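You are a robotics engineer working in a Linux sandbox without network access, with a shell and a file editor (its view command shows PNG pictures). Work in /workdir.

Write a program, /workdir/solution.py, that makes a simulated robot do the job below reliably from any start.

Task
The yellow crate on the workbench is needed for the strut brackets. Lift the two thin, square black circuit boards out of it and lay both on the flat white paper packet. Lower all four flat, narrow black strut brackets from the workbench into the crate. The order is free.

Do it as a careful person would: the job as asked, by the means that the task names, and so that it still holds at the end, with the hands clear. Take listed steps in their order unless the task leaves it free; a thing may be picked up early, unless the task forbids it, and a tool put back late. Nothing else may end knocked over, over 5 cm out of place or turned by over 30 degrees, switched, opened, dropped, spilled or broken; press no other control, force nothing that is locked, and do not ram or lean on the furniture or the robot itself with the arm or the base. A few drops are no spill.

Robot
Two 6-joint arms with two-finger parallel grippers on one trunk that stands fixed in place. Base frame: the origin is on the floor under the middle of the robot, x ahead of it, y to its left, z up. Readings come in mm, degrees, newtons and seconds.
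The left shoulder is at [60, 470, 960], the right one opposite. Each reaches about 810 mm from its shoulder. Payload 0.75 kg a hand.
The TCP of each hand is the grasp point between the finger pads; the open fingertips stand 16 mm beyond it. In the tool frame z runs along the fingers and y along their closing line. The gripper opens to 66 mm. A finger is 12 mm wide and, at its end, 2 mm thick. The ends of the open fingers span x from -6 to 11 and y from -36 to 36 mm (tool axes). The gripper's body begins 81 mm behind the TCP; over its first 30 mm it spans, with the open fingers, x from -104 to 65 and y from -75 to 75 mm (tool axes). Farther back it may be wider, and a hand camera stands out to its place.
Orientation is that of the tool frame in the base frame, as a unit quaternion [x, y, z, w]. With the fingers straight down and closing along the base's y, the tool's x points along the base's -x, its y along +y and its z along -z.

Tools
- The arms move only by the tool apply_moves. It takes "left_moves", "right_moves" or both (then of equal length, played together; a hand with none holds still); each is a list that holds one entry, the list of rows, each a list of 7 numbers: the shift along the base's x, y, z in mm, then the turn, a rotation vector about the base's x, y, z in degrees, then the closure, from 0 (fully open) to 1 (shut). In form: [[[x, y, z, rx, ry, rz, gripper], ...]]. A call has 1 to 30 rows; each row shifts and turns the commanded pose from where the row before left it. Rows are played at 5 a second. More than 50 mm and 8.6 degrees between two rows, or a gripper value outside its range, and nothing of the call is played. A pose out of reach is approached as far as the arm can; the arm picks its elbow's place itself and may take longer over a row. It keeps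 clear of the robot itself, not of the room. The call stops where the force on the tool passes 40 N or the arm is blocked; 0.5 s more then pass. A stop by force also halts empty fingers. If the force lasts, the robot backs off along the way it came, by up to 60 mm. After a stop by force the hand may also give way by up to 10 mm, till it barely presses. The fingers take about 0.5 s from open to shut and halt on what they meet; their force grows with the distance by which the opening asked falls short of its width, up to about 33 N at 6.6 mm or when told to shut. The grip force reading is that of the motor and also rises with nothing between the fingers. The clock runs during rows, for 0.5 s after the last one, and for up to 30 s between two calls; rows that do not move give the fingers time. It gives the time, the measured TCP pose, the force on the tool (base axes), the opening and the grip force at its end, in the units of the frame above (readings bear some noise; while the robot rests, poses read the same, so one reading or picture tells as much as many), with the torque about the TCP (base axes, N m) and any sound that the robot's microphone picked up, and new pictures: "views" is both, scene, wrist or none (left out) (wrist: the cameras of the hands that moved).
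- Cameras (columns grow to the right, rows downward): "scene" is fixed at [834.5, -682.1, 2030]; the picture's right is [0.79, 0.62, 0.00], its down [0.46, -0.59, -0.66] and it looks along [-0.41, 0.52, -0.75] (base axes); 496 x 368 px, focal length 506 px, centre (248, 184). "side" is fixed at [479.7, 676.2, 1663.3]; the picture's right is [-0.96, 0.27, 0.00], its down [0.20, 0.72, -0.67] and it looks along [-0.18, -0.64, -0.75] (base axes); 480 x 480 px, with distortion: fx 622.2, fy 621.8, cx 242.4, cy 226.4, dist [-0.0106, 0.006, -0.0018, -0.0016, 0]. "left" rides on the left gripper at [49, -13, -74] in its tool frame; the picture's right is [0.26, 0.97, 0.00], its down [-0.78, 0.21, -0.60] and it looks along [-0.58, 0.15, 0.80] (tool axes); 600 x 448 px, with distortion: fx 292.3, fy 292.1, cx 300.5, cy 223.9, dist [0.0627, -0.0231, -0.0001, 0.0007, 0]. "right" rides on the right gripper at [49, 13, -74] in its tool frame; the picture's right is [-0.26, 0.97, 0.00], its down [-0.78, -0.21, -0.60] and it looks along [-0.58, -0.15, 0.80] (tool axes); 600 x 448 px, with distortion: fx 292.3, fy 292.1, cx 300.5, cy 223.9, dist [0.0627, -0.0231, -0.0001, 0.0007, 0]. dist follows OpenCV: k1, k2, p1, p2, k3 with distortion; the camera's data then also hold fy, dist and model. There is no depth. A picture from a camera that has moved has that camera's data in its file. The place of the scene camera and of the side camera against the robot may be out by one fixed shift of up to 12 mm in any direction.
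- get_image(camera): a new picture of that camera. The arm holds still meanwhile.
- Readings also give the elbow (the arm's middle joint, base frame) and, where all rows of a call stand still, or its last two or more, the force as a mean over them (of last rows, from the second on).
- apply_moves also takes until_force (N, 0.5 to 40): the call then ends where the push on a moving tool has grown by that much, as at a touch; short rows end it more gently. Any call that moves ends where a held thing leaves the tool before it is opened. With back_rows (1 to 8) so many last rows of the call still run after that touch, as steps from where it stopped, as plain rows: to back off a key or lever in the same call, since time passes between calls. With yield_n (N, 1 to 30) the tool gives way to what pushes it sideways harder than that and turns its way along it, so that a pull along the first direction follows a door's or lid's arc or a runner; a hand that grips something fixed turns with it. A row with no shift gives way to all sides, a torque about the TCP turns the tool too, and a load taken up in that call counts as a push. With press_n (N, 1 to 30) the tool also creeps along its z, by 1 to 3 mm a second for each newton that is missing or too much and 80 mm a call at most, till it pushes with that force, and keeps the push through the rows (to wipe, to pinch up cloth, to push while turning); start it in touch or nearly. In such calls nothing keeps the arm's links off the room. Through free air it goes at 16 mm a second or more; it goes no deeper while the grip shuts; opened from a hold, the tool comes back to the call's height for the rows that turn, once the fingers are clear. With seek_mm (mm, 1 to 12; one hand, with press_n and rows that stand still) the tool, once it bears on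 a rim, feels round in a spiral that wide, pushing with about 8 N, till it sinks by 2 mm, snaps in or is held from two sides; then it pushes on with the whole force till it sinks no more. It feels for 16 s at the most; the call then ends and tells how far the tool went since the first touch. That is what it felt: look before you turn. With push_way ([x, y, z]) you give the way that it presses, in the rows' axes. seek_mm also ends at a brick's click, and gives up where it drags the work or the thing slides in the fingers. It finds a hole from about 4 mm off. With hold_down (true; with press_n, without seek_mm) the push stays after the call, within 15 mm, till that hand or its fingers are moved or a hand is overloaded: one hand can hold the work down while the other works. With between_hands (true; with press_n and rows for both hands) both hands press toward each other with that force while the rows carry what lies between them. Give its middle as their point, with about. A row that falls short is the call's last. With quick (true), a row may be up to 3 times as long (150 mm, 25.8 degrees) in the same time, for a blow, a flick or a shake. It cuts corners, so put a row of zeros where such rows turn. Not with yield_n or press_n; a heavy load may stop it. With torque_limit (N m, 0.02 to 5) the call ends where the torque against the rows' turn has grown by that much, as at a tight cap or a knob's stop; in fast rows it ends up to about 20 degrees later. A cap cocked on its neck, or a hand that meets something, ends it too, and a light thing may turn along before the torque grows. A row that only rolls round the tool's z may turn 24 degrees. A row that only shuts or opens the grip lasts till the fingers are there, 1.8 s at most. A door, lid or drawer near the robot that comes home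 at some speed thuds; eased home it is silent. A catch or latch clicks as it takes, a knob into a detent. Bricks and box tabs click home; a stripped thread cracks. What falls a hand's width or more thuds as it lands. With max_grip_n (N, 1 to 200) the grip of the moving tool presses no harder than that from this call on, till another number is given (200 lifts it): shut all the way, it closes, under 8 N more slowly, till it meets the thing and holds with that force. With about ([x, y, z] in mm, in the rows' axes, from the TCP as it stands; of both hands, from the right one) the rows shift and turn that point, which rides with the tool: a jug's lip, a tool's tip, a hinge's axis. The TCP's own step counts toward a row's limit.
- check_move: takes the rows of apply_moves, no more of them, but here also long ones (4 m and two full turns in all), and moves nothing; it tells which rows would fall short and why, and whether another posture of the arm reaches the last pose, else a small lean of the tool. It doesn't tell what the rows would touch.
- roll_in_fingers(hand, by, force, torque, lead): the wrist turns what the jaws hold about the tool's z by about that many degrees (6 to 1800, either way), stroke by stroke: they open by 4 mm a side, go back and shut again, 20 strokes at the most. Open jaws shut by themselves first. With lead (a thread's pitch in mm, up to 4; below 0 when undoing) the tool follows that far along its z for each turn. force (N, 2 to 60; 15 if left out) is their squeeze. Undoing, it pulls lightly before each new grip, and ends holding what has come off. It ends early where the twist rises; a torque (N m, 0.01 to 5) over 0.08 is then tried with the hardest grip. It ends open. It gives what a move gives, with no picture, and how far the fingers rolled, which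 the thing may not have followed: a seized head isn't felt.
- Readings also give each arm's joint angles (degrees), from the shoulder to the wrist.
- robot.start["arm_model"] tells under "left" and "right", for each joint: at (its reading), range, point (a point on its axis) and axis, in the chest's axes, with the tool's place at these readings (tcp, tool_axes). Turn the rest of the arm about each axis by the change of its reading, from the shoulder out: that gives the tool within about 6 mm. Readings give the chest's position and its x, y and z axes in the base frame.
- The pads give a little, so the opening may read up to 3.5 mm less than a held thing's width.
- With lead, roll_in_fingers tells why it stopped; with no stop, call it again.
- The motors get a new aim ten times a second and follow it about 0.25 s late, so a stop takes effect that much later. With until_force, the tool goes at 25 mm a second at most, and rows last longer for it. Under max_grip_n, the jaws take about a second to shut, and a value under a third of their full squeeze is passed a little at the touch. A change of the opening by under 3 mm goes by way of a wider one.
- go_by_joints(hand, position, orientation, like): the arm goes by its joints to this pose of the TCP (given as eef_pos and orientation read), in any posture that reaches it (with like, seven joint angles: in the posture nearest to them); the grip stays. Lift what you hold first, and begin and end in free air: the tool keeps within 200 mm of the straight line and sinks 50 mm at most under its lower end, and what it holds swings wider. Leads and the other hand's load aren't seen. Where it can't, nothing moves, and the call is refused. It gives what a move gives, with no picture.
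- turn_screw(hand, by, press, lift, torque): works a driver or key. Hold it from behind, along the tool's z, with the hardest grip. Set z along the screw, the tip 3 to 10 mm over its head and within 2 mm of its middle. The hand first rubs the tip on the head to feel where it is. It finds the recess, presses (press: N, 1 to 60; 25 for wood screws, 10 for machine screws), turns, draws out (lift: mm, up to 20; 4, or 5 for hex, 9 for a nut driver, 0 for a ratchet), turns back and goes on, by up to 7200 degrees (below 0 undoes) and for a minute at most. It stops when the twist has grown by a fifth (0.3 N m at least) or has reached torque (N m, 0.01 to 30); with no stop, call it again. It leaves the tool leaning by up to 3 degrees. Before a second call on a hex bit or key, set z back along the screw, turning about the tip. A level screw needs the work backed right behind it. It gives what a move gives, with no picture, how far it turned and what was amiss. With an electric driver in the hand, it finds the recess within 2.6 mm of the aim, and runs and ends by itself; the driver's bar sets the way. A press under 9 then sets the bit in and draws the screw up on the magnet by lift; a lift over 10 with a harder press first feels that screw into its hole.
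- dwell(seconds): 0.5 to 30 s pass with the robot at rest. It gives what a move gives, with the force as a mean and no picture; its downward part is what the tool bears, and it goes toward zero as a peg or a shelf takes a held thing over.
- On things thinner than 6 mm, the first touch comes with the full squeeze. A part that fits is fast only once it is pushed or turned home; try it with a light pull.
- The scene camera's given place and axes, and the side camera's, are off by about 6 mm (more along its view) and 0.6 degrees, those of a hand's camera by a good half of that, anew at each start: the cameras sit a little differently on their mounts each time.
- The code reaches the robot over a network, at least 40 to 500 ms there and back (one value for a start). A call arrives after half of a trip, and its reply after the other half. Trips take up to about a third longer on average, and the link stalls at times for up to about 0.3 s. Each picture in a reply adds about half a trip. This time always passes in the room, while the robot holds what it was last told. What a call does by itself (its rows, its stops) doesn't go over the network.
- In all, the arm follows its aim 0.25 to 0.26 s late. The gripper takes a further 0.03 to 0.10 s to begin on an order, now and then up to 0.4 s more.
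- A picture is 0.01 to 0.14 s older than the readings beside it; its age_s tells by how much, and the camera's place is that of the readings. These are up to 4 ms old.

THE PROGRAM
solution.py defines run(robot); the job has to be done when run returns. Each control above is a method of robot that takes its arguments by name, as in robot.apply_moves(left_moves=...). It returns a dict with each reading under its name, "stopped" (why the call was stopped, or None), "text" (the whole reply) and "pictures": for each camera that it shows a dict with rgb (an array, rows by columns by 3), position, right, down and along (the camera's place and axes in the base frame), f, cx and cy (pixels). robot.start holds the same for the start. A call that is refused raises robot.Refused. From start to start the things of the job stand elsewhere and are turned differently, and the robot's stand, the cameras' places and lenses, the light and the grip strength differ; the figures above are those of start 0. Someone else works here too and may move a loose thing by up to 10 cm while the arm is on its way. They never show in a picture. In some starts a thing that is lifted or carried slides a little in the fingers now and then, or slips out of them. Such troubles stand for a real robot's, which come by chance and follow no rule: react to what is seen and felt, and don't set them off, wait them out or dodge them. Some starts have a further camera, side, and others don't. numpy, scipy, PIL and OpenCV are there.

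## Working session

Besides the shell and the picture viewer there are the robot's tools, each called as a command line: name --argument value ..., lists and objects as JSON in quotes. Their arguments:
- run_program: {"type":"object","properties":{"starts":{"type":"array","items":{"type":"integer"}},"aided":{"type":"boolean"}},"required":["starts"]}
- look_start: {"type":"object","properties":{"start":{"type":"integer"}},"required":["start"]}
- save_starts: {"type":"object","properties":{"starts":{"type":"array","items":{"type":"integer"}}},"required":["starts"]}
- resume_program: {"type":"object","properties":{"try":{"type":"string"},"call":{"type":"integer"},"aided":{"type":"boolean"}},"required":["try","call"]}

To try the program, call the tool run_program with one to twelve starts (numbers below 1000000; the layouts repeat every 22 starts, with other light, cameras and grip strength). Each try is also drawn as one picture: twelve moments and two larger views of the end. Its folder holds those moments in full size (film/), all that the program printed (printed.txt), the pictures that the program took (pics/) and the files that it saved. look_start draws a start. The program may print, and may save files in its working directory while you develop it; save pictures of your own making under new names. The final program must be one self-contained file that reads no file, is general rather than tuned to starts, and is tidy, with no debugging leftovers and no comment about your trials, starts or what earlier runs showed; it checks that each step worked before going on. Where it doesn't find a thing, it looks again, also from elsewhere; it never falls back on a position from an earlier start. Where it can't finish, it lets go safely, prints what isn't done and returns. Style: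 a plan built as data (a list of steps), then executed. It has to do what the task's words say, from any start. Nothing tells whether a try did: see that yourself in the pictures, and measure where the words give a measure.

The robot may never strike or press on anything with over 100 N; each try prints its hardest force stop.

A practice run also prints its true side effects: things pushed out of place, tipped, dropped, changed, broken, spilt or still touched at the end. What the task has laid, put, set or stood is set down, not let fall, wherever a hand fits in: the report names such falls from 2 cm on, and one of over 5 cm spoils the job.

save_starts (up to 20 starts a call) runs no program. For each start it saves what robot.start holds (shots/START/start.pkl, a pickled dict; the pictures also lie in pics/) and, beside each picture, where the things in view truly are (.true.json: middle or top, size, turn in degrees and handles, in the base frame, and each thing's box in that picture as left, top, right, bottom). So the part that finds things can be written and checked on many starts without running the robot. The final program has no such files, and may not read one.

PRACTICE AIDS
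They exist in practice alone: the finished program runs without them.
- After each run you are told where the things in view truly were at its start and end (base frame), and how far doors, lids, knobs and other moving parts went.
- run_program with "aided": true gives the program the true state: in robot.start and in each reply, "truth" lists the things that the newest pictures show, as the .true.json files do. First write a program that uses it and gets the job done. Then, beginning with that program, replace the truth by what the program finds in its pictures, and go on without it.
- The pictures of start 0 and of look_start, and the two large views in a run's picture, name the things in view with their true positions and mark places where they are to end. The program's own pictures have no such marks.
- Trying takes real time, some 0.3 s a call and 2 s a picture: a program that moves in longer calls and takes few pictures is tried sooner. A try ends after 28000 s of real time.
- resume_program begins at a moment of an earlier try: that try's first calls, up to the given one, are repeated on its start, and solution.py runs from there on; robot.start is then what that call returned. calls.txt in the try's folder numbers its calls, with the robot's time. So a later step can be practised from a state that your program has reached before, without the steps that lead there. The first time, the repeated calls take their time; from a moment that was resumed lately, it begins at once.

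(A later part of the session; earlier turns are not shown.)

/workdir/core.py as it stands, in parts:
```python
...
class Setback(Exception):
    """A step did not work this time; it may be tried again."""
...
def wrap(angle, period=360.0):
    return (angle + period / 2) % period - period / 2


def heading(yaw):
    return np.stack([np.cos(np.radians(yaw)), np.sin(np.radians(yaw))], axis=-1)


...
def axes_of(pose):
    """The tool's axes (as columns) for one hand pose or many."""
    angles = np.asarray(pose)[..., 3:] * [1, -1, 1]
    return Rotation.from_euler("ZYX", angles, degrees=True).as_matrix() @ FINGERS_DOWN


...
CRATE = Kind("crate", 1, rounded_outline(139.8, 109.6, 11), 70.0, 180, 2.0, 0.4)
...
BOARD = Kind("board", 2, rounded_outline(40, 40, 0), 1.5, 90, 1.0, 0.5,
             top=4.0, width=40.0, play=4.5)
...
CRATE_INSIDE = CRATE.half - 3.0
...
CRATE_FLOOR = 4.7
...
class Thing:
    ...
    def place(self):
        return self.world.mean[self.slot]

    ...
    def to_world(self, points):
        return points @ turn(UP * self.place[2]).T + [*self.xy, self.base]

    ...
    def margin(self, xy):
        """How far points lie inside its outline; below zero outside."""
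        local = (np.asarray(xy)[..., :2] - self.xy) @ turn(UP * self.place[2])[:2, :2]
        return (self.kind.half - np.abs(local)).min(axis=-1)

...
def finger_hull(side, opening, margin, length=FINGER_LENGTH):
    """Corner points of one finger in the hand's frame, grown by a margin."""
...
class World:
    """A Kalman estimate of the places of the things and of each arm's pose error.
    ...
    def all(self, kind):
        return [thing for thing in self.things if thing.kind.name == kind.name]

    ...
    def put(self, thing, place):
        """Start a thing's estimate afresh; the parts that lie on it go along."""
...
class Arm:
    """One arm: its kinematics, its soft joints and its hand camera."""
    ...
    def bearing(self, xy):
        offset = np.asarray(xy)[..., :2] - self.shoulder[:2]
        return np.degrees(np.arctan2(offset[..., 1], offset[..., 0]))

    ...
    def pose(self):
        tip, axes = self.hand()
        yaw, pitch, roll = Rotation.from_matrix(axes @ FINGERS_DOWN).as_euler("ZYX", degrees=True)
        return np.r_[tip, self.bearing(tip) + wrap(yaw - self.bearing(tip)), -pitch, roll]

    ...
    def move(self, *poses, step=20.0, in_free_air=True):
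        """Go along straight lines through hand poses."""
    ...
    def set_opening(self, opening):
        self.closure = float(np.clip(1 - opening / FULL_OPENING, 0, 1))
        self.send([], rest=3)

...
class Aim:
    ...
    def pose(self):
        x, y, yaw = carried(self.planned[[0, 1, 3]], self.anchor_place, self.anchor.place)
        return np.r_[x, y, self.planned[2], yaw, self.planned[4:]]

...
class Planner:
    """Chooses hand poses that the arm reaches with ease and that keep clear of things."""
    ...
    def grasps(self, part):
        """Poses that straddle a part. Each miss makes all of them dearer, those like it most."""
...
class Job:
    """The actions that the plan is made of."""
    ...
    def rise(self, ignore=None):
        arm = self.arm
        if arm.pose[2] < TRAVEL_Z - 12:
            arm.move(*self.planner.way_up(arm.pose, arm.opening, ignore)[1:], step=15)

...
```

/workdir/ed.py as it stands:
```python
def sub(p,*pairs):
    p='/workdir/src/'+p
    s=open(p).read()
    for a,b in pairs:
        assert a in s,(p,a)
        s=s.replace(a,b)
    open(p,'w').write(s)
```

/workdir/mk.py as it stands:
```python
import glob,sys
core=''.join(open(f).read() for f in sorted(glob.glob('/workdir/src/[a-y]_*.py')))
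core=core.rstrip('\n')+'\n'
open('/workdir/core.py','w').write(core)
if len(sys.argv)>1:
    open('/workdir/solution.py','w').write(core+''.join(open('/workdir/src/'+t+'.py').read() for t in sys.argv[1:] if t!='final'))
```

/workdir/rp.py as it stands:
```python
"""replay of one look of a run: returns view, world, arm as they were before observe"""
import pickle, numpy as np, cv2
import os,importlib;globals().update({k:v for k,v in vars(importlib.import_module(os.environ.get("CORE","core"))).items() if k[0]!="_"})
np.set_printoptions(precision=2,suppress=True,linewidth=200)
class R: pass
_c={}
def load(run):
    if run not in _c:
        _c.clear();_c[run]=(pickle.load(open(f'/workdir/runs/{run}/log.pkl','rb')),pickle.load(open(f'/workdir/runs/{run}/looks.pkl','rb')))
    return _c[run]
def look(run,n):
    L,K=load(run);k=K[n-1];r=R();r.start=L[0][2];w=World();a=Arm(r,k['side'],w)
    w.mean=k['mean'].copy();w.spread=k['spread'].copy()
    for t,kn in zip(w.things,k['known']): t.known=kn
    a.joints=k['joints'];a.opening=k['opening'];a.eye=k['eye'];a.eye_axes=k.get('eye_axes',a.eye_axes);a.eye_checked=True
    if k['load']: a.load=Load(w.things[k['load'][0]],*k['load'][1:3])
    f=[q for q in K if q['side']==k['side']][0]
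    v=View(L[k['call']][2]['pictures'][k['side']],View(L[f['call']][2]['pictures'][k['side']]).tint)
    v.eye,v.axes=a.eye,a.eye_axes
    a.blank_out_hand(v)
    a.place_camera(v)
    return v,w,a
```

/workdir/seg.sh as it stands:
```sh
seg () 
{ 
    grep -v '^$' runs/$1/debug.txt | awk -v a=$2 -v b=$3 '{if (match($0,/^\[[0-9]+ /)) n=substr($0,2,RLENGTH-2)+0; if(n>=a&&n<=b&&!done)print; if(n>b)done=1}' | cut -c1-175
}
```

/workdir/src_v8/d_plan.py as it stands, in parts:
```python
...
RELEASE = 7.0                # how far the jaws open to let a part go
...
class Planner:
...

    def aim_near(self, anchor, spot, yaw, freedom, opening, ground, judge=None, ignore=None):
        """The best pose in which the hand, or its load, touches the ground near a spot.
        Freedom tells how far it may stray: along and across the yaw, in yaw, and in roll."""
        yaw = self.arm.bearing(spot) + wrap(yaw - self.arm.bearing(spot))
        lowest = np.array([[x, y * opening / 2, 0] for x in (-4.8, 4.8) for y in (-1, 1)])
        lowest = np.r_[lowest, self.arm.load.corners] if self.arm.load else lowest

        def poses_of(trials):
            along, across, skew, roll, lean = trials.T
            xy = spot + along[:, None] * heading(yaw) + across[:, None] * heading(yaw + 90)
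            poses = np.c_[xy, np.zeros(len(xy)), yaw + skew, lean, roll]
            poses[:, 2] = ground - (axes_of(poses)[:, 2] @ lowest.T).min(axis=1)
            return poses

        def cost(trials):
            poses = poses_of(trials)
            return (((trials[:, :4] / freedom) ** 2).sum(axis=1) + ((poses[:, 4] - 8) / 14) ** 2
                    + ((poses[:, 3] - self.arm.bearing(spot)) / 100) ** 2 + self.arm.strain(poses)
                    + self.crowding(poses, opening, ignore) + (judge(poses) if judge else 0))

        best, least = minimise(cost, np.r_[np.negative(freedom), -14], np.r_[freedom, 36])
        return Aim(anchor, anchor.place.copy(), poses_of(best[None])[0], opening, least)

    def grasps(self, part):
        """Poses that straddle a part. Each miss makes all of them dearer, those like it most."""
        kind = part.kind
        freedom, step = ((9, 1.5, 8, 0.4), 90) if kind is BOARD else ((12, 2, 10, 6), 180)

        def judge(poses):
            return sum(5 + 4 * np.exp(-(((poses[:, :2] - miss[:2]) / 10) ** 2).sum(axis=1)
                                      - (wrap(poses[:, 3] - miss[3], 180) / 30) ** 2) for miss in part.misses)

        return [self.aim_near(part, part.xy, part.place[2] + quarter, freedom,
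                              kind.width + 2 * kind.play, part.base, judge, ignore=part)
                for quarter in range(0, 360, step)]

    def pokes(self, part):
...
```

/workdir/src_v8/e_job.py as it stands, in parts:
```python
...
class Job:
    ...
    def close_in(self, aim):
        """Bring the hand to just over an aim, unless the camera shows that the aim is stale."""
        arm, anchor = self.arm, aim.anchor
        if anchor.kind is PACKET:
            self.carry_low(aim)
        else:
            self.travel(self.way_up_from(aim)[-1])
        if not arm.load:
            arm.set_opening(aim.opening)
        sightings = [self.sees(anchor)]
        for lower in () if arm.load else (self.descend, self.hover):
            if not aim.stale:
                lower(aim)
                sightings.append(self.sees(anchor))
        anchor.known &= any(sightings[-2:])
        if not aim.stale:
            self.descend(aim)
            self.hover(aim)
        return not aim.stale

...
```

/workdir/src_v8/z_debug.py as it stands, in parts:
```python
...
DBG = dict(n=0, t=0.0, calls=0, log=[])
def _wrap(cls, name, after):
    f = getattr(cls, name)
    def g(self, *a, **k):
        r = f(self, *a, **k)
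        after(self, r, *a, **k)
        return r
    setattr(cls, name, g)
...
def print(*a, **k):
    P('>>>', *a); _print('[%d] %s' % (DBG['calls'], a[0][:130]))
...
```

```bash
cd /workdir && cp -r src src_v9 && cat ed.py && python3 - <<'E'
from ed import sub
sub('d_plan.py',
('''    def aim_near(self, anchor''','''    def wedging(self, poses, opening):
        """A cost for hand poses in the crate in which the fingers' backs span its whole width."""
        crate, depth = self.world.crate, CRATE.height - CRATE_FLOOR
        backs = np.concatenate([finger_hull(side, opening, 0, depth) for side in (-1, 1)])
        span = np.ptp(np.r_[heading(crate.place[2] + 90), 0] @ axes_of(poses) @ backs.T, axis=1)
        return 5 * np.maximum(span - 2 * CRATE_INSIDE[1] + 4.5, 0) ** 2 * (crate.margin(poses) > 0)

    def aim_near(self, anchor'''),
('''        kind = part.kind
        freedom, step = ((9, 1.5, 8, 0.4), 90) if kind is BOARD else ((12, 2, 10, 6), 180)

        def judge(poses):
            return sum(5 + 4 * np.exp(-(((poses[:, :2] - miss[:2]) / 10) ** 2).sum(axis=1)
                                      - (wrap(poses[:, 3] - miss[3], 180) / 30) ** 2) for miss in part.misses)

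        return [self.aim_near(part, part.xy, part.place[2] + quarter, freedom,
                              kind.width + 2 * kind.play, part.base, judge, ignore=part)
                for quarter in range(0, 360, step)]
''','''        kind, skew = part.kind, 12 if part.fallen else 8
        freedom, step = ((9, 1.5, skew, 0.4), 90) if kind is BOARD else ((12, 2, 10, 6), 180)
        opening = kind.width + 2 * kind.play

        def judge(poses):
            unlike = [(((poses[:, :2] - miss[:2]) / 10) ** 2).sum(axis=1)
                      + (wrap(poses[:, 3] - miss[3], 180) / 30) ** 2 for miss in part.misses]
            return self.wedging(poses, opening) + sum(5 + 4 * np.exp(-measure) for measure in unlike)

        return [self.aim_near(part, part.xy, part.place[2] + quarter, freedom, opening, part.base,
                              judge, ignore=part) for quarter in range(0, 360, step)]
'''))
sub('e_job.py',
('''            arm.set_opening(aim.opening)
            raise Setback(f"the fingers missed''','''            arm.set_opening(min(arm.opening + RELEASE, aim.opening))
            raise Setback(f"the fingers missed'''))
E
python3 mk.py; sed -n 1,40p t45.py
```

```text
def sub(p,*pairs):
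    p='/workdir/src/'+p
    s=open(p).read()
    for a,b in pairs:
        assert a in s,(p,a)
        s=s.replace(a,b)
    open(p,'w').write(s)
"""four ideal placements in a row for each run: overlaps, least gap to the crate, most strain"""
from rp import *
import sys,glob,copy
C='/workdir/v/place_cases.pkl'
if not os.path.exists(C):
    cases=[]
    for d in sorted(glob.glob('runs/041_*')+glob.glob('runs/042_*')):
        run=d[5:];L,K=load(run);first={}
        for n,k in enumerate(K):
            if k['load'] and k['load'][0]>=4: first.setdefault(k['load'][0],(n+1,k['load']))
        n=min(x[0] for x in first.values());st=dict(L[0][2])
        cases.append((run,st,K[n-1],[x[1] for x in first.values()]))
    pickle.dump(cases,open(C,'wb'))
res=[]
for run,st,k,loads in pickle.load(open(C,'rb'))[::int(os.environ.get('STEP',1))]:
    r=R();r.start=st;w=World();a=Arm(r,k['side'],w);w.mean=k['mean'].copy();a.joints=k['joints'];a.opening=14
    for t in w.things: t.known=t.kind.name!='bracket'
    P=Planner(a);rows=[]
    for i,mid,ax in loads:
        t=w.things[i];a.load=Load(t,mid,ax)
        x=min(P.set_downs(w.crate),key=lambda x:x.cost);p=x.pose
        near=min([P.clearance(p[None],x.opening,o)[0] for o in w.all(BRACKET) if o.known] or [99])
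        axes=axes_of(p);al=axes@ax[:,0]
        w.put(t,np.r_[(p[:3]+axes@mid)[:2],np.degrees(np.arctan2(al[1],al[0]))])
        rows.append([x.cost,near,P.clearance(p[None],x.opening,w.crate)[0],a.strain(p[None])[0],abs(p[5]),*w.crate.to_local(np.r_[t.xy,905])[:2]])
    rows=np.array(rows);res.append(rows)
    if 'V' in os.environ: print(run[9:],' '.join('(%d,%d) c%.0f n%.0f'%(q[5],q[6],q[0],q[1]) for q in rows))
res=np.array(res)
print(os.environ.get('SC'),os.environ.get('HS'),'runs',len(res),'overlap',(res[...,1].min(1)<1).sum(),'tight',(res[...,1].min(1)<3.5).sum(),'cost max %.1f'%res[...,0].max(),'gap mean %.1f min %.1f'%(res[...,2].mean(),res[...,2].min()),'strain max %.1f'%res[...,3].max(),'roll mean %.1f'%res[...,4].mean())
```

```bash
cd /workdir && cat > t47.py <<'E'
"""board grasps in the crate: effect of the wedging cost, and fallen boards at any turn"""
from rp import *
import glob
cases=[]
for d in sorted(glob.glob('runs/041_*')+glob.glob('runs/042_*')):
    run=d[5:];L,K=load(run)
    n=next(n for n,k in enumerate(K) if k['load'])
    k=K[n-4];st=dict(L[0][2])
    r=R();r.start=st;w=World();a=Arm(r,k['side'],w);w.mean=k['mean'].copy();a.joints=k['joints']
    for t,kn in zip(w.things,k['known']): t.known=kn
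    P=Planner(a);out=[]
    for b in w.all(BOARD):
        x=min(P.grasps(b),key=lambda x:x.cost)
        out.append('c%.1f w%.1f dy%.0f'%(x.cost,P.wedging(x.pose[None],49)[0],wrap(x.pose[3]-w.crate.place[2],180)))
    b,o=w.all(BOARD);o.known=False;b.fallen=True;cs=[]
    for yaw in range(0,90,9):
        w.put(b,np.r_[w.crate.xy,w.crate.place[2]+yaw])
        cs.append(min(x.cost for x in P.grasps(b)))
    print(run[9:],out,np.round(cs).astype(int))
E
time python3 t47.py
```

```text
200 ['c3.1 w0.0 dy0', 'c3.1 w0.0 dy-0'] [0 0 0 1 2 3 1 0 0 0]
201 ['c3.1 w0.0 dy0', 'c3.3 w0.0 dy-0'] [0 0 0 1 2 3 1 0 0 0]
202 ['c2.9 w0.0 dy0', 'c3.0 w0.0 dy-0'] [0 0 0 1 1 3 1 0 0 0]
203 ['c3.0 w0.0 dy-0', 'c3.2 w0.0 dy0'] [0 0 0 1 2 4 1 0 0 0]
204 ['c3.1 w0.0 dy-0', 'c3.1 w0.0 dy-0'] [0 0 0 1 2 3 1 0 0 0]
205 ['c3.0 w0.0 dy-0', 'c3.1 w0.0 dy-0'] [0 0 0 1 1 4 1 0 0 0]
206 ['c5.2 w0.0 dy1', 'c8.5 w0.0 dy0'] [ 1  1  3  7 19 10  6  3  2  1]
207 ['c2.9 w0.0 dy0', 'c3.0 w0.0 dy-0'] [0 0 0 1 1 4 1 0 0 0]
208 ['c3.1 w0.0 dy-0', 'c3.2 w0.0 dy0'] [0 0 0 1 2 4 1 0 0 0]
209 ['c3.2 w0.0 dy0', 'c3.1 w0.0 dy0'] [0 0 0 1 2 4 1 0 0 0]
210 ['c6.3 w0.0 dy0', 'c3.9 w0.0 dy0'] [ 0  1  2  6 11  8  5  2  1  1]
211 ['c3.1 w0.0 dy0', 'c3.1 w0.0 dy-0'] [0 0 0 1 2 4 1 0 0 0]
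212 ['c3.0 w0.0 dy-0', 'c3.1 w0.0 dy-0'] [0 0 0 1 2 4 1 0 0 0]
213 ['c2.9 w0.0 dy-0', 'c3.1 w0.0 dy-0'] [0 0 0 1 1 3 1 0 0 0]
214 ['c2.9 w0.0 dy0', 'c3.1 w0.0 dy0'] [0 0 0 1 2 3 1 0 0 0]
215 ['c3.1 w0.0 dy0', 'c3.0 w0.0 dy-0'] [0 0 0 1 2 4 1 0 0 0]
216 ['c3.1 w0.0 dy0', 'c3.1 w0.0 dy-0'] [0 0 0 1 2 3 1 0 0 0]
217 ['c3.9 w0.0 dy0', 'c6.2 w0.0 dy0'] [ 0  1  2  6 11  8  5  2  1  1]
218 ['c3.0 w0.0 dy0', 'c3.1 w0.0 dy0'] [0 0 0 1 2 4 1 0 0 0]
219 ['c2.9 w0.0 dy-0', 'c3.0 w0.0 dy0'] [0 0 0 1 2 4 1 0 0 0]
220 ['c3.4 w0.0 dy0', 'c3.6 w0.0 dy-0'] [0 0 0 0 1 4 1 0 0 0]
221 ['c3.3 w0.0 dy-0', 'c3.0 w0.0 dy0'] [0 0 0 1 2 4 1 0 0 0]
228 ['c7.6 w0.0 dy0', 'c4.5 w0.0 dy1'] [ 1  1  3  7 18  9  6  3  1  1]
242 ['c3.6 w0.0 dy0', 'c3.3 w0.0 dy-0'] [0 0 0 0 1 4 1 0 0 0]
real	0m50.826s
user	0m49.881s
sys	0m0.664s
```

```bash
cd /workdir && cat > src/z_drop3.py <<'E'


# ================= recovery test: let boards fall, turned, back into the crate
DBG['cap'] = 500
_pick = Job.pick
def pick(self, parts):
    _pick(self, parts)
    arm, w = self.arm, self.world
    name = arm.load.thing.kind.name
    rng = DBG.setdefault('rng', np.random.default_rng(int(abs(self.robot.start['pictures']['scene']['position'][0]) * 10)))
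    n = DBG[name] = DBG.get(name, 0) + 1
    if name != 'board' or n not in (1, 3): return
    self.rise()
    pose = arm.pose
    pose[:2] = w.crate.to_world(np.r_[rng.uniform(-25, 25), rng.uniform(-15, 15), 0])[:2]
    pose[3] += rng.uniform(20, 60) * (np.sign(arm.bearing(pose) - pose[3]) or 1)
    arm.move(pose)
    print('dropping %s at %s' % (name, arm.pose[:4].round()))
    arm.set_opening(arm.opening + 5); arm.set_opening(0)
    raise Setback('test drop')
Job.pick = pick
_wrap(Job, 'drag_free', lambda self, r, p: print('dragged to %s' % [t.place.round().tolist() for t in p if t.known]))
E
python3 mk.py z_debug z_drop3
```

```text
(no output)
```

run_program --starts '[205,200,202,206,210,213,218,220]'

```text
start 205: the program ran to its end; ended at 472 s after 305 calls; force stops 0; side effects: none; picture: runs/045_start205/film.png
truly, at the start (base frame, mm): square sensor board middle [364.0, -20.0, 907.0], turned -90.0 degrees; white packet middle [580.0, -156.0, 902.0], turned 108.0 degrees; square sensor board middle [415.0, -20.0, 908.0], turned -90.0 degrees; strut bracket middle [427.0, -153.0, 904.0], turned 141.0 degrees; yellow crate middle [389.0, -20.0, 936.0], turned -90.0 degrees; strut bracket middle [472.0, -140.0, 904.0], turned -126.0 degrees; strut bracket middle [470.0, -184.0, 904.0], turned -127.0 degrees; strut bracket middle [419.0, -207.0, 904.0], turned -124.0 degrees; nut bag middle [548.0, 34.0, 909.0], turned -63.0 degrees
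truly, at the end (base frame, mm): square sensor board middle [553.0, -164.0, 907.0], turned -73.0 degrees; white packet middle [580.0, -156.0, 902.0], turned 108.0 degrees; square sensor board middle [602.0, -147.0, 907.0], turned 24.0 degrees; strut bracket middle [357.0, -5.0, 908.0], turned -179.0 degrees; yellow crate middle [390.0, -20.0, 935.0], turned -89.0 degrees; strut bracket middle [358.0, -35.0, 908.0], turned -178.0 degrees; strut bracket middle [423.0, -35.0, 908.0], turned -176.0 degrees; strut bracket middle [421.0, -5.0, 908.0], turned -178.0 degrees; cap screw middle [438.0, -732.0, 902.0], turned 111.0 degrees; hex driver middle [372.0, -757.0, 909.0], turned 73.0 degrees; hex driver middle [489.0, -766.0, 908.0], turned 4.0 degrees; cap screw middle [447.0, -798.0, 919.0], turned -85.0 degrees; cap screw middle [450.0, -805.0, 918.0], turned 120.0 degrees; cap screw middle [445.0, -813.0, 915.0], turned 55.0 degrees; cap screw middle [454.0, -813.0, 918.0], turned 80.0 degrees; cap screw middle [451.0, -820.0, 920.0], turned 82.0 degrees
[26] dropping board at [363. -33. 998.  25.]
[28] lay board 1 on the packet: test drop
[42] lay board 1 on the packet: a finger came down on something beside the board
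[61] lay board 1 on the packet: stopped in row 5 (right hand): the held thing left the tool; the commanded pose is now the measured one
[80] dropping board at [403. -31. 987.  54.]
[82] lay board 1 on the packet: test drop
[109] dragged to [[384.0, -24.0, 52.0], [417.0, -51.0, 1.0]]
[109] lay board 1 on the packet: the hand has no room at the board
[158] dragged to [[392.0, -23.0, 1.0]]
[158] lay board 2 on the packet: the hand has no room at the board
[305] The job is done.

start 200: the program ran to its end; ended at 516 s after 290 calls; force stops 0; side effects: yellow crate was pushed out of place; picture: runs/045_start200/film.png
truly, at the start (base frame, mm): square sensor board middle [364.0, -20.0, 907.0], turned -90.0 degrees; white packet middle [566.0, -156.0, 902.0], turned -179.0 degrees; square sensor board middle [415.0, -20.0, 908.0], turned -90.0 degrees; strut bracket middle [427.0, -153.0, 904.0], turned 141.0 degrees; yellow crate middle [389.0, -20.0, 936.0], turned -90.0 degrees; strut bracket middle [472.0, -140.0, 904.0], turned -126.0 degrees; strut bracket middle [470.0, -183.0, 904.0], turned -127.0 degrees; strut bracket middle [419.0, -206.0, 904.0], turned -124.0 degrees
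truly, at the end (base frame, mm): square sensor board middle [583.0, -154.0, 907.0], turned -77.0 degrees; white packet middle [594.0, -179.0, 902.0], turned 173.0 degrees; square sensor board middle [589.0, -209.0, 907.0], turned 3.0 degrees; strut bracket middle [346.0, -38.0, 908.0], turned -132.0 degrees; yellow crate middle [355.0, -5.0, 935.0], turned -39.0 degrees; strut bracket middle [386.0, 11.0, 908.0], turned -132.0 degrees; strut bracket middle [324.0, -19.0, 908.0], turned -129.0 degrees; strut bracket middle [362.0, 31.0, 908.0], turned -130.0 degrees; hex driver middle [372.0, -757.0, 909.0], turned 73.0 degrees; hex driver middle [489.0, -765.0, 908.0], turned 4.0 degrees; cap screw middle [445.0, -813.0, 915.0], turned 55.0 degrees
[31] dropping board at [395. -20. 999.  60.]
[33] lay board 1 on the packet: test drop
[54] lay board 1 on the packet: stopped in row 18 (right hand): the held thing left the tool; the commanded pose is now the measured on
[73] dropping board at [ 361.    8. 1003.    7.]
[75] lay board 1 on the packet: test drop
[137] dragged to [[359.0, -2.0, -25.0]]
[137] lay board 2 on the packet: the hand has no room at the board
[290] The job is done.

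start 202: the program ran to its end; ended at 351 s after 213 calls; force stops 0; side effects: none; picture: runs/045_start202/film.png
truly, at the start (base frame, mm): square sensor board middle [364.0, -70.0, 907.0], turned -90.0 degrees; white packet middle [565.0, -202.0, 902.0], turned -173.0 degrees; square sensor board middle [415.0, -70.0, 908.0], turned -90.0 degrees; strut bracket middle [427.0, -203.0, 904.0], turned 141.0 degrees; yellow crate middle [389.0, -70.0, 936.0], turned -90.0 degrees; strut bracket middle [472.0, -190.0, 904.0], turned -126.0 degrees; strut bracket middle [470.0, -233.0, 904.0], turned -127.0 degrees; strut bracket middle [419.0, -256.0, 904.0], turned -124.0 degrees
truly, at the end (base frame, mm): square sensor board middle [571.0, -235.0, 907.0], turned -81.0 degrees; white packet middle [566.0, -206.0, 902.0], turned -173.0 degrees; square sensor board middle [569.0, -174.0, 907.0], turned -168.0 degrees; strut bracket middle [362.0, -56.0, 908.0], turned -177.0 degrees; yellow crate middle [395.0, -70.0, 935.0], turned -87.0 degrees; strut bracket middle [363.0, -88.0, 908.0], turned -178.0 degrees; strut bracket middle [428.0, -84.0, 908.0], turned -175.0 degrees; strut bracket middle [426.0, -55.0, 908.0], turned -176.0 degrees; cap screw middle [438.0, -782.0, 902.0], turned 111.0 degrees
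[25] dropping board at [392. -71. 996.  58.]
[27] lay board 1 on the packet: test drop
[72] dropping board at [378. -84. 997.  16.]
[74] lay board 2 on the packet: test drop
[213] The job is done.

start 206: the program ran to its end; ended at 530 s after 318 calls; force stops 0; side effects: none; picture: runs/045_start206/film.png
truly, at the start (base frame, mm): square sensor board middle [414.0, 30.0, 907.0], turned -90.0 degrees; white packet middle [635.0, -160.0, 902.0], turned -172.0 degrees; square sensor board middle [465.0, 30.0, 908.0], turned -90.0 degrees; strut bracket middle [477.0, -103.0, 904.0], turned 141.0 degrees; yellow crate middle [439.0, 30.0, 936.0], turned -90.0 degrees; strut bracket middle [522.0, -90.0, 904.0], turned -126.0 degrees; strut bracket middle [520.0, -134.0, 904.0], turned -127.0 degrees; strut bracket middle [469.0, -157.0, 904.0], turned -124.0 degrees; nut bag middle [598.0, 84.0, 909.0], turned -63.0 degrees
truly, at the end (base frame, mm): square sensor board middle [618.0, -136.0, 907.0], turned -162.0 degrees; white packet middle [637.0, -163.0, 902.0], turned -172.0 degrees; square sensor board middle [617.0, -195.0, 907.0], turned 96.0 degrees; strut bracket middle [478.0, 42.0, 908.0], turned 23.0 degrees; yellow crate middle [444.0, 28.0, 935.0], turned -89.0 degrees; strut bracket middle [480.0, 13.0, 908.0], turned -178.0 degrees; strut bracket middle [418.0, 11.0, 908.0], turned -179.0 degrees; strut bracket middle [423.0, 42.0, 908.0], turned -177.0 degrees; hex driver middle [422.0, -707.0, 909.0], turned 73.0 degrees; hex driver middle [539.0, -716.0, 908.0], turned 4.0 degrees; screw drawer middle [538.0, -757.0, 923.0], turned -76.0 degrees
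[41] dropping board at [428. -10. 994.  31.]
[43] lay board 1 on the packet: test drop
[64] lay board 1 on the packet: stopped in row 6 (right hand): the held thing left the tool; the commanded pose is now the measured one
[89] dropping board at [ 436.  -22. 1011.   52.]
[91] lay board 1 on the packet: test drop
[147] dragged to [[439.0, -7.0, 33.0]]
[147] lay board 2 on the packet: the hand has no room at the board
[318] The job is done.

start 210: the program ran to its end; ended at 462 s after 290 calls; force stops 0; side effects: none; picture: runs/045_start210/film.png
truly, at the start (base frame, mm): square sensor board middle [414.0, -20.0, 907.0], turned -90.0 degrees; white packet middle [627.0, -188.0, 902.0], turned -148.0 degrees; square sensor board middle [465.0, -20.0, 908.0], turned -90.0 degrees; strut bracket middle [477.0, -153.0, 904.0], turned 141.0 degrees; yellow crate middle [439.0, -20.0, 936.0], turned -90.0 degrees; strut bracket middle [522.0, -140.0, 904.0], turned -126.0 degrees; strut bracket middle [520.0, -184.0, 904.0], turned -127.0 degrees; strut bracket middle [469.0, -207.0, 904.0], turned -124.0 degrees; nut bag middle [598.0, 34.0, 909.0], turned -63.0 degrees
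truly, at the end (base frame, mm): square sensor board middle [629.0, -220.0, 907.0], turned -58.0 degrees; white packet middle [627.0, -188.0, 902.0], turned -148.0 degrees; square sensor board middle [605.0, -165.0, 907.0], turned -61.0 degrees; strut bracket middle [474.0, -12.0, 908.0], turned -166.0 degrees; yellow crate middle [440.0, -24.0, 935.0], turned -91.0 degrees; strut bracket middle [477.0, -40.0, 908.0], turned 180.0 degrees; strut bracket middle [414.0, -31.0, 908.0], turned -179.0 degrees; strut bracket middle [419.0, -7.0, 908.0], turned 178.0 degrees; hex driver middle [422.0, -757.0, 909.0], turned 73.0 degrees; hex driver middle [539.0, -766.0, 908.0], turned 4.0 degrees
[30] dropping board at [449. -26. 988.  44.]
[32] lay board 1 on the packet: test drop
[52] lay board 1 on the packet: stopped in row 5 (right hand): the held thing left the tool; the commanded pose is now the measured one
[72] lay board 1 on the packet: stopped in row 5 (right hand): the held thing left the tool; the commanded pose is now the measured one
[90] lay board 1 on the packet: stopped in row 5 (right hand): the held thing left the tool; the commanded pose is now the measured one
[110] lay board 1 on the packet: stopped in row 5 (right hand): the held thing left the tool; the commanded pose is now the measured one
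[290] The job is done.

start 213: the program ran to its end; ended at 360 s after 210 calls; force stops 0; side effects: none; picture: runs/045_start213/film.png
truly, at the start (base frame, mm): square sensor board middle [314.0, -70.0, 907.0], turned -90.0 degrees; white packet middle [523.0, -247.0, 902.0], turned 13.0 degrees; square sensor board middle [365.0, -70.0, 908.0], turned -90.0 degrees; strut bracket middle [377.0, -203.0, 904.0], turned 141.0 degrees; yellow crate middle [339.0, -70.0, 936.0], turned -90.0 degrees; strut bracket middle [422.0, -190.0, 904.0], turned -126.0 degrees; strut bracket middle [420.0, -233.0, 904.0], turned -127.0 degrees; strut bracket middle [369.0, -256.0, 904.0], turned -124.0 degrees
truly, at the end (base frame, mm): square sensor board middle [533.0, -277.0, 907.0], turned -75.0 degrees; white packet middle [524.0, -250.0, 902.0], turned 13.0 degrees; square sensor board middle [523.0, -219.0, 907.0], turned -163.0 degrees; strut bracket middle [307.0, -55.0, 908.0], turned 180.0 degrees; yellow crate middle [338.0, -67.0, 935.0], turned -90.0 degrees; strut bracket middle [307.0, -84.0, 908.0], turned 178.0 degrees; strut bracket middle [370.0, -83.0, 908.0], turned -177.0 degrees; strut bracket middle [370.0, -52.0, 908.0], turned 180.0 degrees; cap screw middle [388.0, -782.0, 902.0], turned 111.0 degrees; hex driver middle [439.0, -815.0, 908.0], turned 4.0 degrees
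[25] dropping board at [351. -88. 994.  22.]
[27] lay board 1 on the packet: test drop
[70] dropping board at [350. -66. 996.  47.]
[72] lay board 2 on the packet: test drop
[210] The job is done.

start 218: the program ran to its end; ended at 457 s after 244 calls; force stops 0; side effects: none; picture: runs/045_start218/film.png
truly, at the start (base frame, mm): square sensor board middle [364.0, -20.0, 907.0], turned -90.0 degrees; white packet middle [553.0, -129.0, 902.0], turned -179.0 degrees; square sensor board middle [415.0, -20.0, 908.0], turned -90.0 degrees; strut bracket middle [427.0, -153.0, 904.0], turned 141.0 degrees; yellow crate middle [389.0, -20.0, 936.0], turned -90.0 degrees; strut bracket middle [472.0, -140.0, 904.0], turned -126.0 degrees; strut bracket middle [470.0, -184.0, 904.0], turned -127.0 degrees; strut bracket middle [419.0, -207.0, 904.0], turned -124.0 degrees; nut bag middle [548.0, 34.0, 909.0], turned -63.0 degrees
truly, at the end (base frame, mm): square sensor board middle [563.0, -159.0, 907.0], turned -176.0 degrees; white packet middle [554.0, -129.0, 902.0], turned -179.0 degrees; square sensor board middle [542.0, -102.0, 907.0], turned -72.0 degrees; strut bracket middle [356.0, -4.0, 908.0], turned 177.0 degrees; yellow crate middle [387.0, -18.0, 935.0], turned -88.0 degrees; strut bracket middle [357.0, -35.0, 908.0], turned -180.0 degrees; strut bracket middle [419.0, -36.0, 908.0], turned 179.0 degrees; strut bracket middle [414.0, -2.0, 908.0], turned -175.0 degrees; hex driver middle [372.0, -757.0, 909.0], turned 73.0 degrees; hex driver middle [489.0, -766.0, 908.0], turned 4.0 degrees
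[27] dropping board at [398. -30. 995.  29.]
[29] lay board 1 on the packet: test drop
[46] lay board 1 on the packet: stopped in row 23 (right hand): the held thing left the tool; the commanded pose is now the measured on
[67] dropping board at [371.  -3. 995.  33.]
[69] lay board 1 on the packet: test drop
[244] The job is done.

start 220: the program ran to its end; ended at 646 s after 354 calls; force stops 0; side effects: none; picture: runs/045_start220/film.png
truly, at the start (base frame, mm): square sensor board middle [272.0, 173.0, 907.0], turned -45.0 degrees; white packet middle [522.0, 255.0, 902.0], turned -113.0 degrees; square sensor board middle [307.0, 208.0, 908.0], turned -45.0 degrees; strut bracket middle [410.0, 123.0, 904.0], turned -174.0 degrees; yellow crate middle [289.0, 190.0, 936.0], turned -45.0 degrees; strut bracket middle [432.0, 164.0, 904.0], turned -81.0 degrees; strut bracket middle [462.0, 132.0, 904.0], turned -82.0 degrees; strut bracket middle [442.0, 79.0, 904.0], turned -79.0 degrees; nut bag middle [364.0, 341.0, 909.0], turned -18.0 degrees; lock nut middle [399.0, 329.0, 902.0], turned -25.0 degrees; lock nut middle [400.0, 317.0, 902.0], turned -45.0 degrees; round pod lid middle [616.0, 449.0, 1014.0], turned -17.0 degrees; parachute pod middle [616.0, 449.0, 955.0], turned -17.0 degrees
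truly, at the end (base frame, mm): square sensor board middle [493.0, 262.0, 907.0], turned 66.0 degrees; white packet middle [521.0, 251.0, 902.0], turned -113.0 degrees; square sensor board middle [553.0, 238.0, 907.0], turned -113.0 degrees; strut bracket middle [304.0, 211.0, 908.0], turned -137.0 degrees; yellow crate middle [296.0, 178.0, 935.0], turned -46.0 degrees; strut bracket middle [284.0, 143.0, 908.0], turned -137.0 degrees; strut bracket middle [331.0, 191.0, 908.0], turned 45.0 degrees; strut bracket middle [258.0, 163.0, 908.0], turned -136.0 degrees; nut bag middle [365.0, 342.0, 909.0], turned -18.0 degrees; lock nut middle [399.0, 329.0, 902.0], turned -25.0 degrees; lock nut middle [400.0, 317.0, 902.0], turned -45.0 degrees; round pod lid middle [616.0, 449.0, 1014.0], turned -17.0 degrees; parachute pod middle [616.0, 449.0, 955.0], turned -17.0 degrees
[26] dropping board at [306. 200. 997. -98.]
[28] lay board 1 on the packet: test drop
[45] lay board 1 on the packet: a finger came down on something beside the board
[59] lay board 1 on the packet: a finger came down on something beside the board
[73] lay board 1 on the packet: a finger came down on something beside the board
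[95] dragged to [[309.0, 206.0, -43.0], [292.0, 188.0, -43.0]]
[95] lay board 1 on the packet: the hand has no room at the board
[121] lay board 1 on the packet: stopped in row 4 (left hand): the held thing left the tool; the commanded pose is now the measured one
[138] lay board 1 on the packet: stopped in row 4 (left hand): the held thing left the tool; the commanded pose is now the measured one
[156] lay board 1 on the packet: stopped in row 5 (left hand): the held thing left the tool; the commanded pose is now the measured one
[202] lay board 2 on the packet: stopped in row 4 (left hand): the held thing left the tool; the commanded pose is now the measured one
[354] The job is done.
```

```bash
cd /workdir && source seg.sh && seg 045_start200 31 76; echo; seg 045_start210 30 130 | grep -v ' move \|settled'
```

```text
[31 53s]   move 1 [ 394.8  -19.3 1000.1   59.7   17.5    5.7] off [-0.2 -0.7 -0.8 -0.1 -0.2  0.2] lead [ 0.4 -1.6  0.4]
[31 53s] >>> dropping board at [395. -20. 999.  60.]
[32 55s]   opening 44.2 44.3 0.1
[33 58s]   opening 0.0 0.0 0.1
[33 58s] >>> lay board 1 on the packet: test drop
[35 61s]   move 1 [ 366.1  -52.7 1035.    53.3    6.5    0. ] off [ 0.9  0.6 -2.9 -0.1 -0.   0.3] lead [ 0.3 -2.   0.9]
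[36 64s]   opening 66.0 65.9 0.1
[37 64s]   discovered board 3 [393.6 -16.9  65. ]
[37 64s] look 9 [ 366  -51 1033   53    7    0] skssskss cr0.84/0.70 bo0.49/1.00 br0.86/0.62 br0.81/0.90 br0.85/0.96
[38 68s]   move 1 [358.  -22.7 995.    1.5   2.8   7.2] off [ 0.1 -0.9  1.2  0.2  0.2 -0.1] lead [-1.7 -1.4  0.7]
[39 71s]   opening 49.0 53.6 0.4
[40 71s] look 10 [356 -23 996   2   3   7] sksskkkk cr0.86/0.55 bo0.88/0.73 bo0.77/0.70
[41 74s]   move 5 [358.4 -22.4 947.    1.7  -0.7   2.3] off [ 2.   0.4  1.  -0.2  0.4  0.1] lead [ 0.4 -1.7  0.8]
[42 74s] look 11 [360 -22 948   1   0   2] kksskkkk bo0.87/0.74 bo0.79/0.59
[43 76s]   move 2 [358.4 -23.1 933.    1.7  -1.5   1.1] off [-0.6  0.3  2.1  0.1  0.2  0.3] lead [ 0.9 -2.3  1.3]
[46 80s]   settled [ 1.2  0.9 12.1  0.   0.9  1.2] lead [-0.2 -1.5  0.9]
[47 80s] look 12 [360 -22 917   2  -1   1] kksskkkk bo0.82/0.46 bo0.75/0.55
[49 83s]   settled [0.5 0.2 9.  0.1 0.8 0.7] lead [-0.2 -1.6  1.1]
[49 83s]  aim board 2 [356.2 -23.1 905.    1.6  -2.4  -0.1] cost 4.6
[51 86s]   touch 0.9 off [-0.3 -0.7  0.9  0.2 -0.   0. ] lead [ 1.9 -1.5  0.9] F [-12.6, -16.8, 8.1]
[52 89s]   grip 39.2 9.9 [357.1 -23.3 906.1   1.6  -2.4  -0.1]
[53 92s]   move 7 [357.1 -23.3 995.    1.6   2.7   7.2] off [-0.2  1.4 -0.9 -0.2 -0.4 -0.1] lead [-2.  -0.7  0.3]
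[54 92s]   STOP stopped in row 18 (right hand): the held thing left the tool; the commanded pose is now the measured one None
[54 96s] >>> lay board 1 on the packet: stopped in row 18 (right hand): the held thing left the tool; the commanded pose is now the measured one
[56 99s]   move 4 [ 461.  -148.4  995.     6.1    7.2    5.7] off [-1.7 -2.7 -3.9 -0.2 -0.6 -0.4] lead [-2.  -1.5  0.9]
[57 102s]   move 1 [ 364.8  -51.4 1035.    53.5    6.5    0. ] off [ 0.5  0.6  2.3 -0.  -0.1  0.7] lead [ 0.2 -0.4  0.1]
[58 104s]   opening 66.0 65.9 0.1
[59 104s]   discovered crate 0 [356.9 -10.2  50. ]
[59 104s]   discovered board 2 [323.4 -28.7 -25. ]
[59 104s] look 13 [ 364  -51 1035   54    7    1] skss-kss bo0.63/0.88 br0.61/0.94 br0.85/0.51
[60 111s]   move 1 [378.8 -12.7 995.  -27.5  13.7  10.8] off [ 0.2 -0.2  5.3  0.1  2.2  0. ] lead [ 0.4 -0.2 -0.3]
[61 114s]   opening 49.0 49.0 0.0
[62 114s] look 14 [ 379  -12 1000  -27   16   11] ssss-kkk cr0.95/0.34 pa0.88/0.81 bo0.82/0.46 bo0.66/0.96
[63 117s]   move 5 [378.5 -13.  947.9 -27.6  12.9   4.9] off [ 2.9 -0.7  3.5  0.3  1.3  0.1] lead [ 0.8 -0.4 -0.2]
[64 117s] look 15 [381 -15 952 -27  14   5] ksss-ksk pa0.84/0.91 bo0.71/0.57 bo0.71/0.98 br0.89/0.47
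[65 120s]   move 2 [378.6 -13.1 933.9 -27.6  12.8   3.4] off [ 1.  -0.9  0.5  0.3  0.7 -0.2] lead [ 0.9 -0.7 -0.2]
[66 121s]   settled [ 0.2  1.5 11.8 -0.3  0.2  1.3] lead [ 0.7 -0.6 -0.1]
[67 121s] look 16 [381  -9 917 -28  13   1] kkss-kkk bo0.50/0.61 bo0.65/0.94
[68 123s]   settled [ 1.   0.9 16.6 -0.7  0.3  1.6] lead [-1.7 -0.2 -0.4]
[68 123s]  aim board 3 [380.4 -10.6 905.9 -27.5  12.4   0.4] cost 5.6
[70 126s]   touch 1.5 off [-0.2 -0.4  1.5 -0.2  0.1 -0.1] lead [ 1.7 -0.2 -0.5] F [-12.4, -19.9, 4.8]
[71 129s]   grip 39.2 9.7 [381.2 -11.2 907.4 -27.7  12.7   0.4]
[72 131s]   move 7 [374.5 -10.2 995.  -27.7  14.   10.8] off [ 1.2  2.2  2.1 -0.3  0.3 -0.2] lead [-2.7  1.9 -1.8]
[73 134s]   move 1 [361.6   6.2 997.1   8.6  14.3  10.6] off [ 0.1  2.   6.4 -1.2  0.4  2.1] lead [-1.4 -0.4  0.5]
[73 134s] >>> dropping board at [ 361.    8. 1003.    7.]
[74 136s]   opening 44.2 44.3 0.1
[75 140s]   opening 0.0 0.0 25.7
[75 140s] >>> lay board 1 on the packet: test drop

[30 50s] >>> dropping board at [449. -26. 988.  44.]
[31 51s]   opening 44.4 44.4 0.0
[32 55s]   opening 0.0 0.0 1.8
[32 55s] >>> lay board 1 on the packet: test drop
[35 59s]   opening 66.0 66.0 0.0
[36 59s]   discovered board 3 [438.4 -30.4  90. ]
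[36 59s] look 9 [ 395  -60 1040   50   11    0] skssssss cr0.86/0.71 bo0.44/1.00 br0.80/0.76 br0.82/0.36 br0.79/0.91 br0.83/0.93
[38 65s]   opening 49.0 53.2 0.4
[39 65s] look 10 [463 -13 996   2  29   7] skssskss cr0.95/0.38 bo0.86/0.50 bo0.91/0.15 br0.87/0.51 br0.88/0.59 br0.87/0.47
[41 69s] look 11 [466 -11 947   1  25   4] kksskkkk bo0.82/0.68 bo0.83/0.37
[48 77s] look 12 [469 -14 918   2  23   1] kksskkkk bo0.77/0.69 bo0.57/0.51
[48 77s]  aim board 2 [468.7 -14.7 906.5   2.2  21.7  -0. ] cost 11.8
[50 80s]   touch 1.1 off [ 0.7  1.2  1.1 -0.4  0.7  0.3] lead [ 2.  -1.9  1.1] F [-13.5, -20.1, 6.5]
[51 83s]   grip 39.3 10.4 [469.4 -11.4 907.6   1.4  22.7   0.3]
[52 83s]   STOP stopped in row 5 (right hand): the held thing left the tool; the commanded pose is now the measured one None
[52 85s] >>> lay board 1 on the packet: stopped in row 5 (right hand): the held thing left the tool; the commanded pose is now the measured one
[56 92s]   opening 66.0 66.0 0.1
[57 92s]   discovered board 2 [460.2 -14.4   0. ]
[57 92s] look 13 [ 400  -54 1032   50   10    1] skssskss cr0.86/0.70 bo0.73/0.83 br0.83/0.61 br0.80/0.95 br0.84/0.93
[59 99s]   opening 49.0 48.8 0.1
[60 99s] look 14 [463 -14 995   1  29   6] skskskss cr0.95/0.37 bo0.88/0.50 br0.91/0.55 br0.88/0.54 br0.84/0.56
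[62 102s] look 15 [467 -16 949   0  25   3] kksskkkk bo0.86/0.64 bo0.83/0.34
[66 107s] look 16 [470 -15 923   0  23   2] kksskkkk bo0.78/0.76 bo0.63/0.44
[67 109s]  aim board 2 [470.4 -15.  906.6   1.2  22.   -0.3] cost 12.6
[70 113s]   touch 1.0 off [ 3.  -0.2  1.  -0.1  0.3  0.3] lead [ 2.1 -2.5  1.7] F [-11.5, -14.6, 8.9]
[71 115s]   grip 39.3 9.7 [473.4 -14.5 907.6   0.9  22.6   0.2]
[72 115s]   STOP stopped in row 5 (right hand): the held thing left the tool; the commanded pose is now the measured one None
[72 117s] >>> lay board 1 on the packet: stopped in row 5 (right hand): the held thing left the tool; the commanded pose is now the measured one
[76 124s]   opening 66.0 65.5 0.0
[77 124s]   discovered board 2 [460.3 -15.   -0. ]
[77 124s] look 17 [ 399  -52 1035   50    9    1] skssskss cr0.87/0.70 bo0.72/0.71 br0.80/0.63 br0.78/0.95 br0.82/0.95
[79 131s]   opening 49.0 48.8 0.1
[80 131s] look 18 [464 -15 995   0  30   8] skskskss cr0.95/0.37 bo0.87/0.51 br0.91/0.52 br0.88/0.52 br0.85/0.52
[82 134s] look 19 [468 -16 949   0  25   3] kksskkkk bo0.82/0.70 bo0.76/0.34
[85 137s] look 20 [471 -15 920   0  23   1] kksskkkk bo0.80/0.78 bo0.56/0.44
[86 139s]  aim board 2 [470.6 -16.  906.6   0.8  22.   -0.4] cost 7.6
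[88 142s]   touch 1.4 off [0.5 0.3 1.4 0.1 0.  0.2] lead [ 1.3 -2.1  1.7] F [-16.3, -19.5, 3.9]
[89 144s]   grip 39.3 10.2 [472.4 -14.3 908.1   0.8  22.4   0.1]
[90 144s]   STOP stopped in row 5 (right hand): the held thing left the tool; the commanded pose is now the measured one None
[90 146s] >>> lay board 1 on the packet: stopped in row 5 (right hand): the held thing left the tool; the commanded pose is now the measured one
[94 153s]   opening 66.0 65.8 0.0
[95 153s]   discovered board 2 [462.6 -13.4  -0. ]
[95 153s] look 21 [ 398  -55 1035   51   10    0] skssskss cr0.86/0.70 bo0.81/0.70 br0.82/0.66 br0.79/0.92 br0.83/0.97
[97 160s]   opening 49.0 53.2 0.0
[98 160s] look 22 [470  -9 995   2  30   7] sksksksk cr0.94/0.37 bo0.89/0.49 br0.91/0.38 br0.89/0.44
[100 163s] look 23 [471 -13 948   1  27   5] kksskkkk bo0.83/0.72 bo0.74/0.31
[104 168s] look 24 [472 -14 919   1  24   2] kksskkkk bo0.77/0.81 bo0.61/0.45
[105 170s]  aim board 2 [471.3 -14.1 906.6   1.5  22.3   0.1] cost 11.1
[108 174s]   touch 1.2 off [ 1.6 -0.2  1.2 -0.3 -0.1  0.2] lead [ 2.1 -3.3  2.7] F [-5.8, -7.6, 8.6]
[109 176s]   grip 39.3 9.7 [473.  -12.4 907.7   1.2  22.4   0.6]
[110 176s]   STOP stopped in row 5 (right hand): the held thing left the tool; the commanded pose is now the measured one None
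[110 178s] >>> lay board 1 on the packet: stopped in row 5 (right hand): the held thing left the tool; the commanded pose is now the measured one
[114 185s]   opening 66.0 66.0 0.0
[115 185s]   discovered board 2 [465.5 -12.7   0. ]
[115 185s] look 25 [ 398  -53 1037   51    9    1] skssskss cr0.89/0.71 bo0.91/0.76 br0.82/0.64 br0.80/0.94 br0.84/0.97
[117 192s]   opening 49.0 51.1 0.0
[118 192s] look 26 [459 -19 997   0  27   7] skskskss cr0.95/0.39 bo0.87/0.61 br0.84/0.66 br0.87/0.59 br0.81/0.91
[120 195s] look 27 [463 -16 947   0  23   4] kksskkkk bo0.81/0.85 bo0.77/0.40
[123 199s] look 28 [467 -15 920   0  21   1] kksskkkk bo0.74/0.82 bo0.56/0.47
[124 201s]  aim board 2 [466.6 -14.7 906.4   0.2  19.8   0.2] cost 9.5
[126 204s]   touch 1.2 off [1.1 0.1 1.2 0.2 0.1 0.2] lead [ 2.1 -4.3  3.5] F [-1.1, 0.1, 10.8]
[127 206s]   grip 39.3 9.9 [469.  -12.8 907.7  -0.1  20.1   0.5]
[130 215s] look 29 [ 604 -159  932   30   22    1] ks-kkkkk pa0.90/0.27
```

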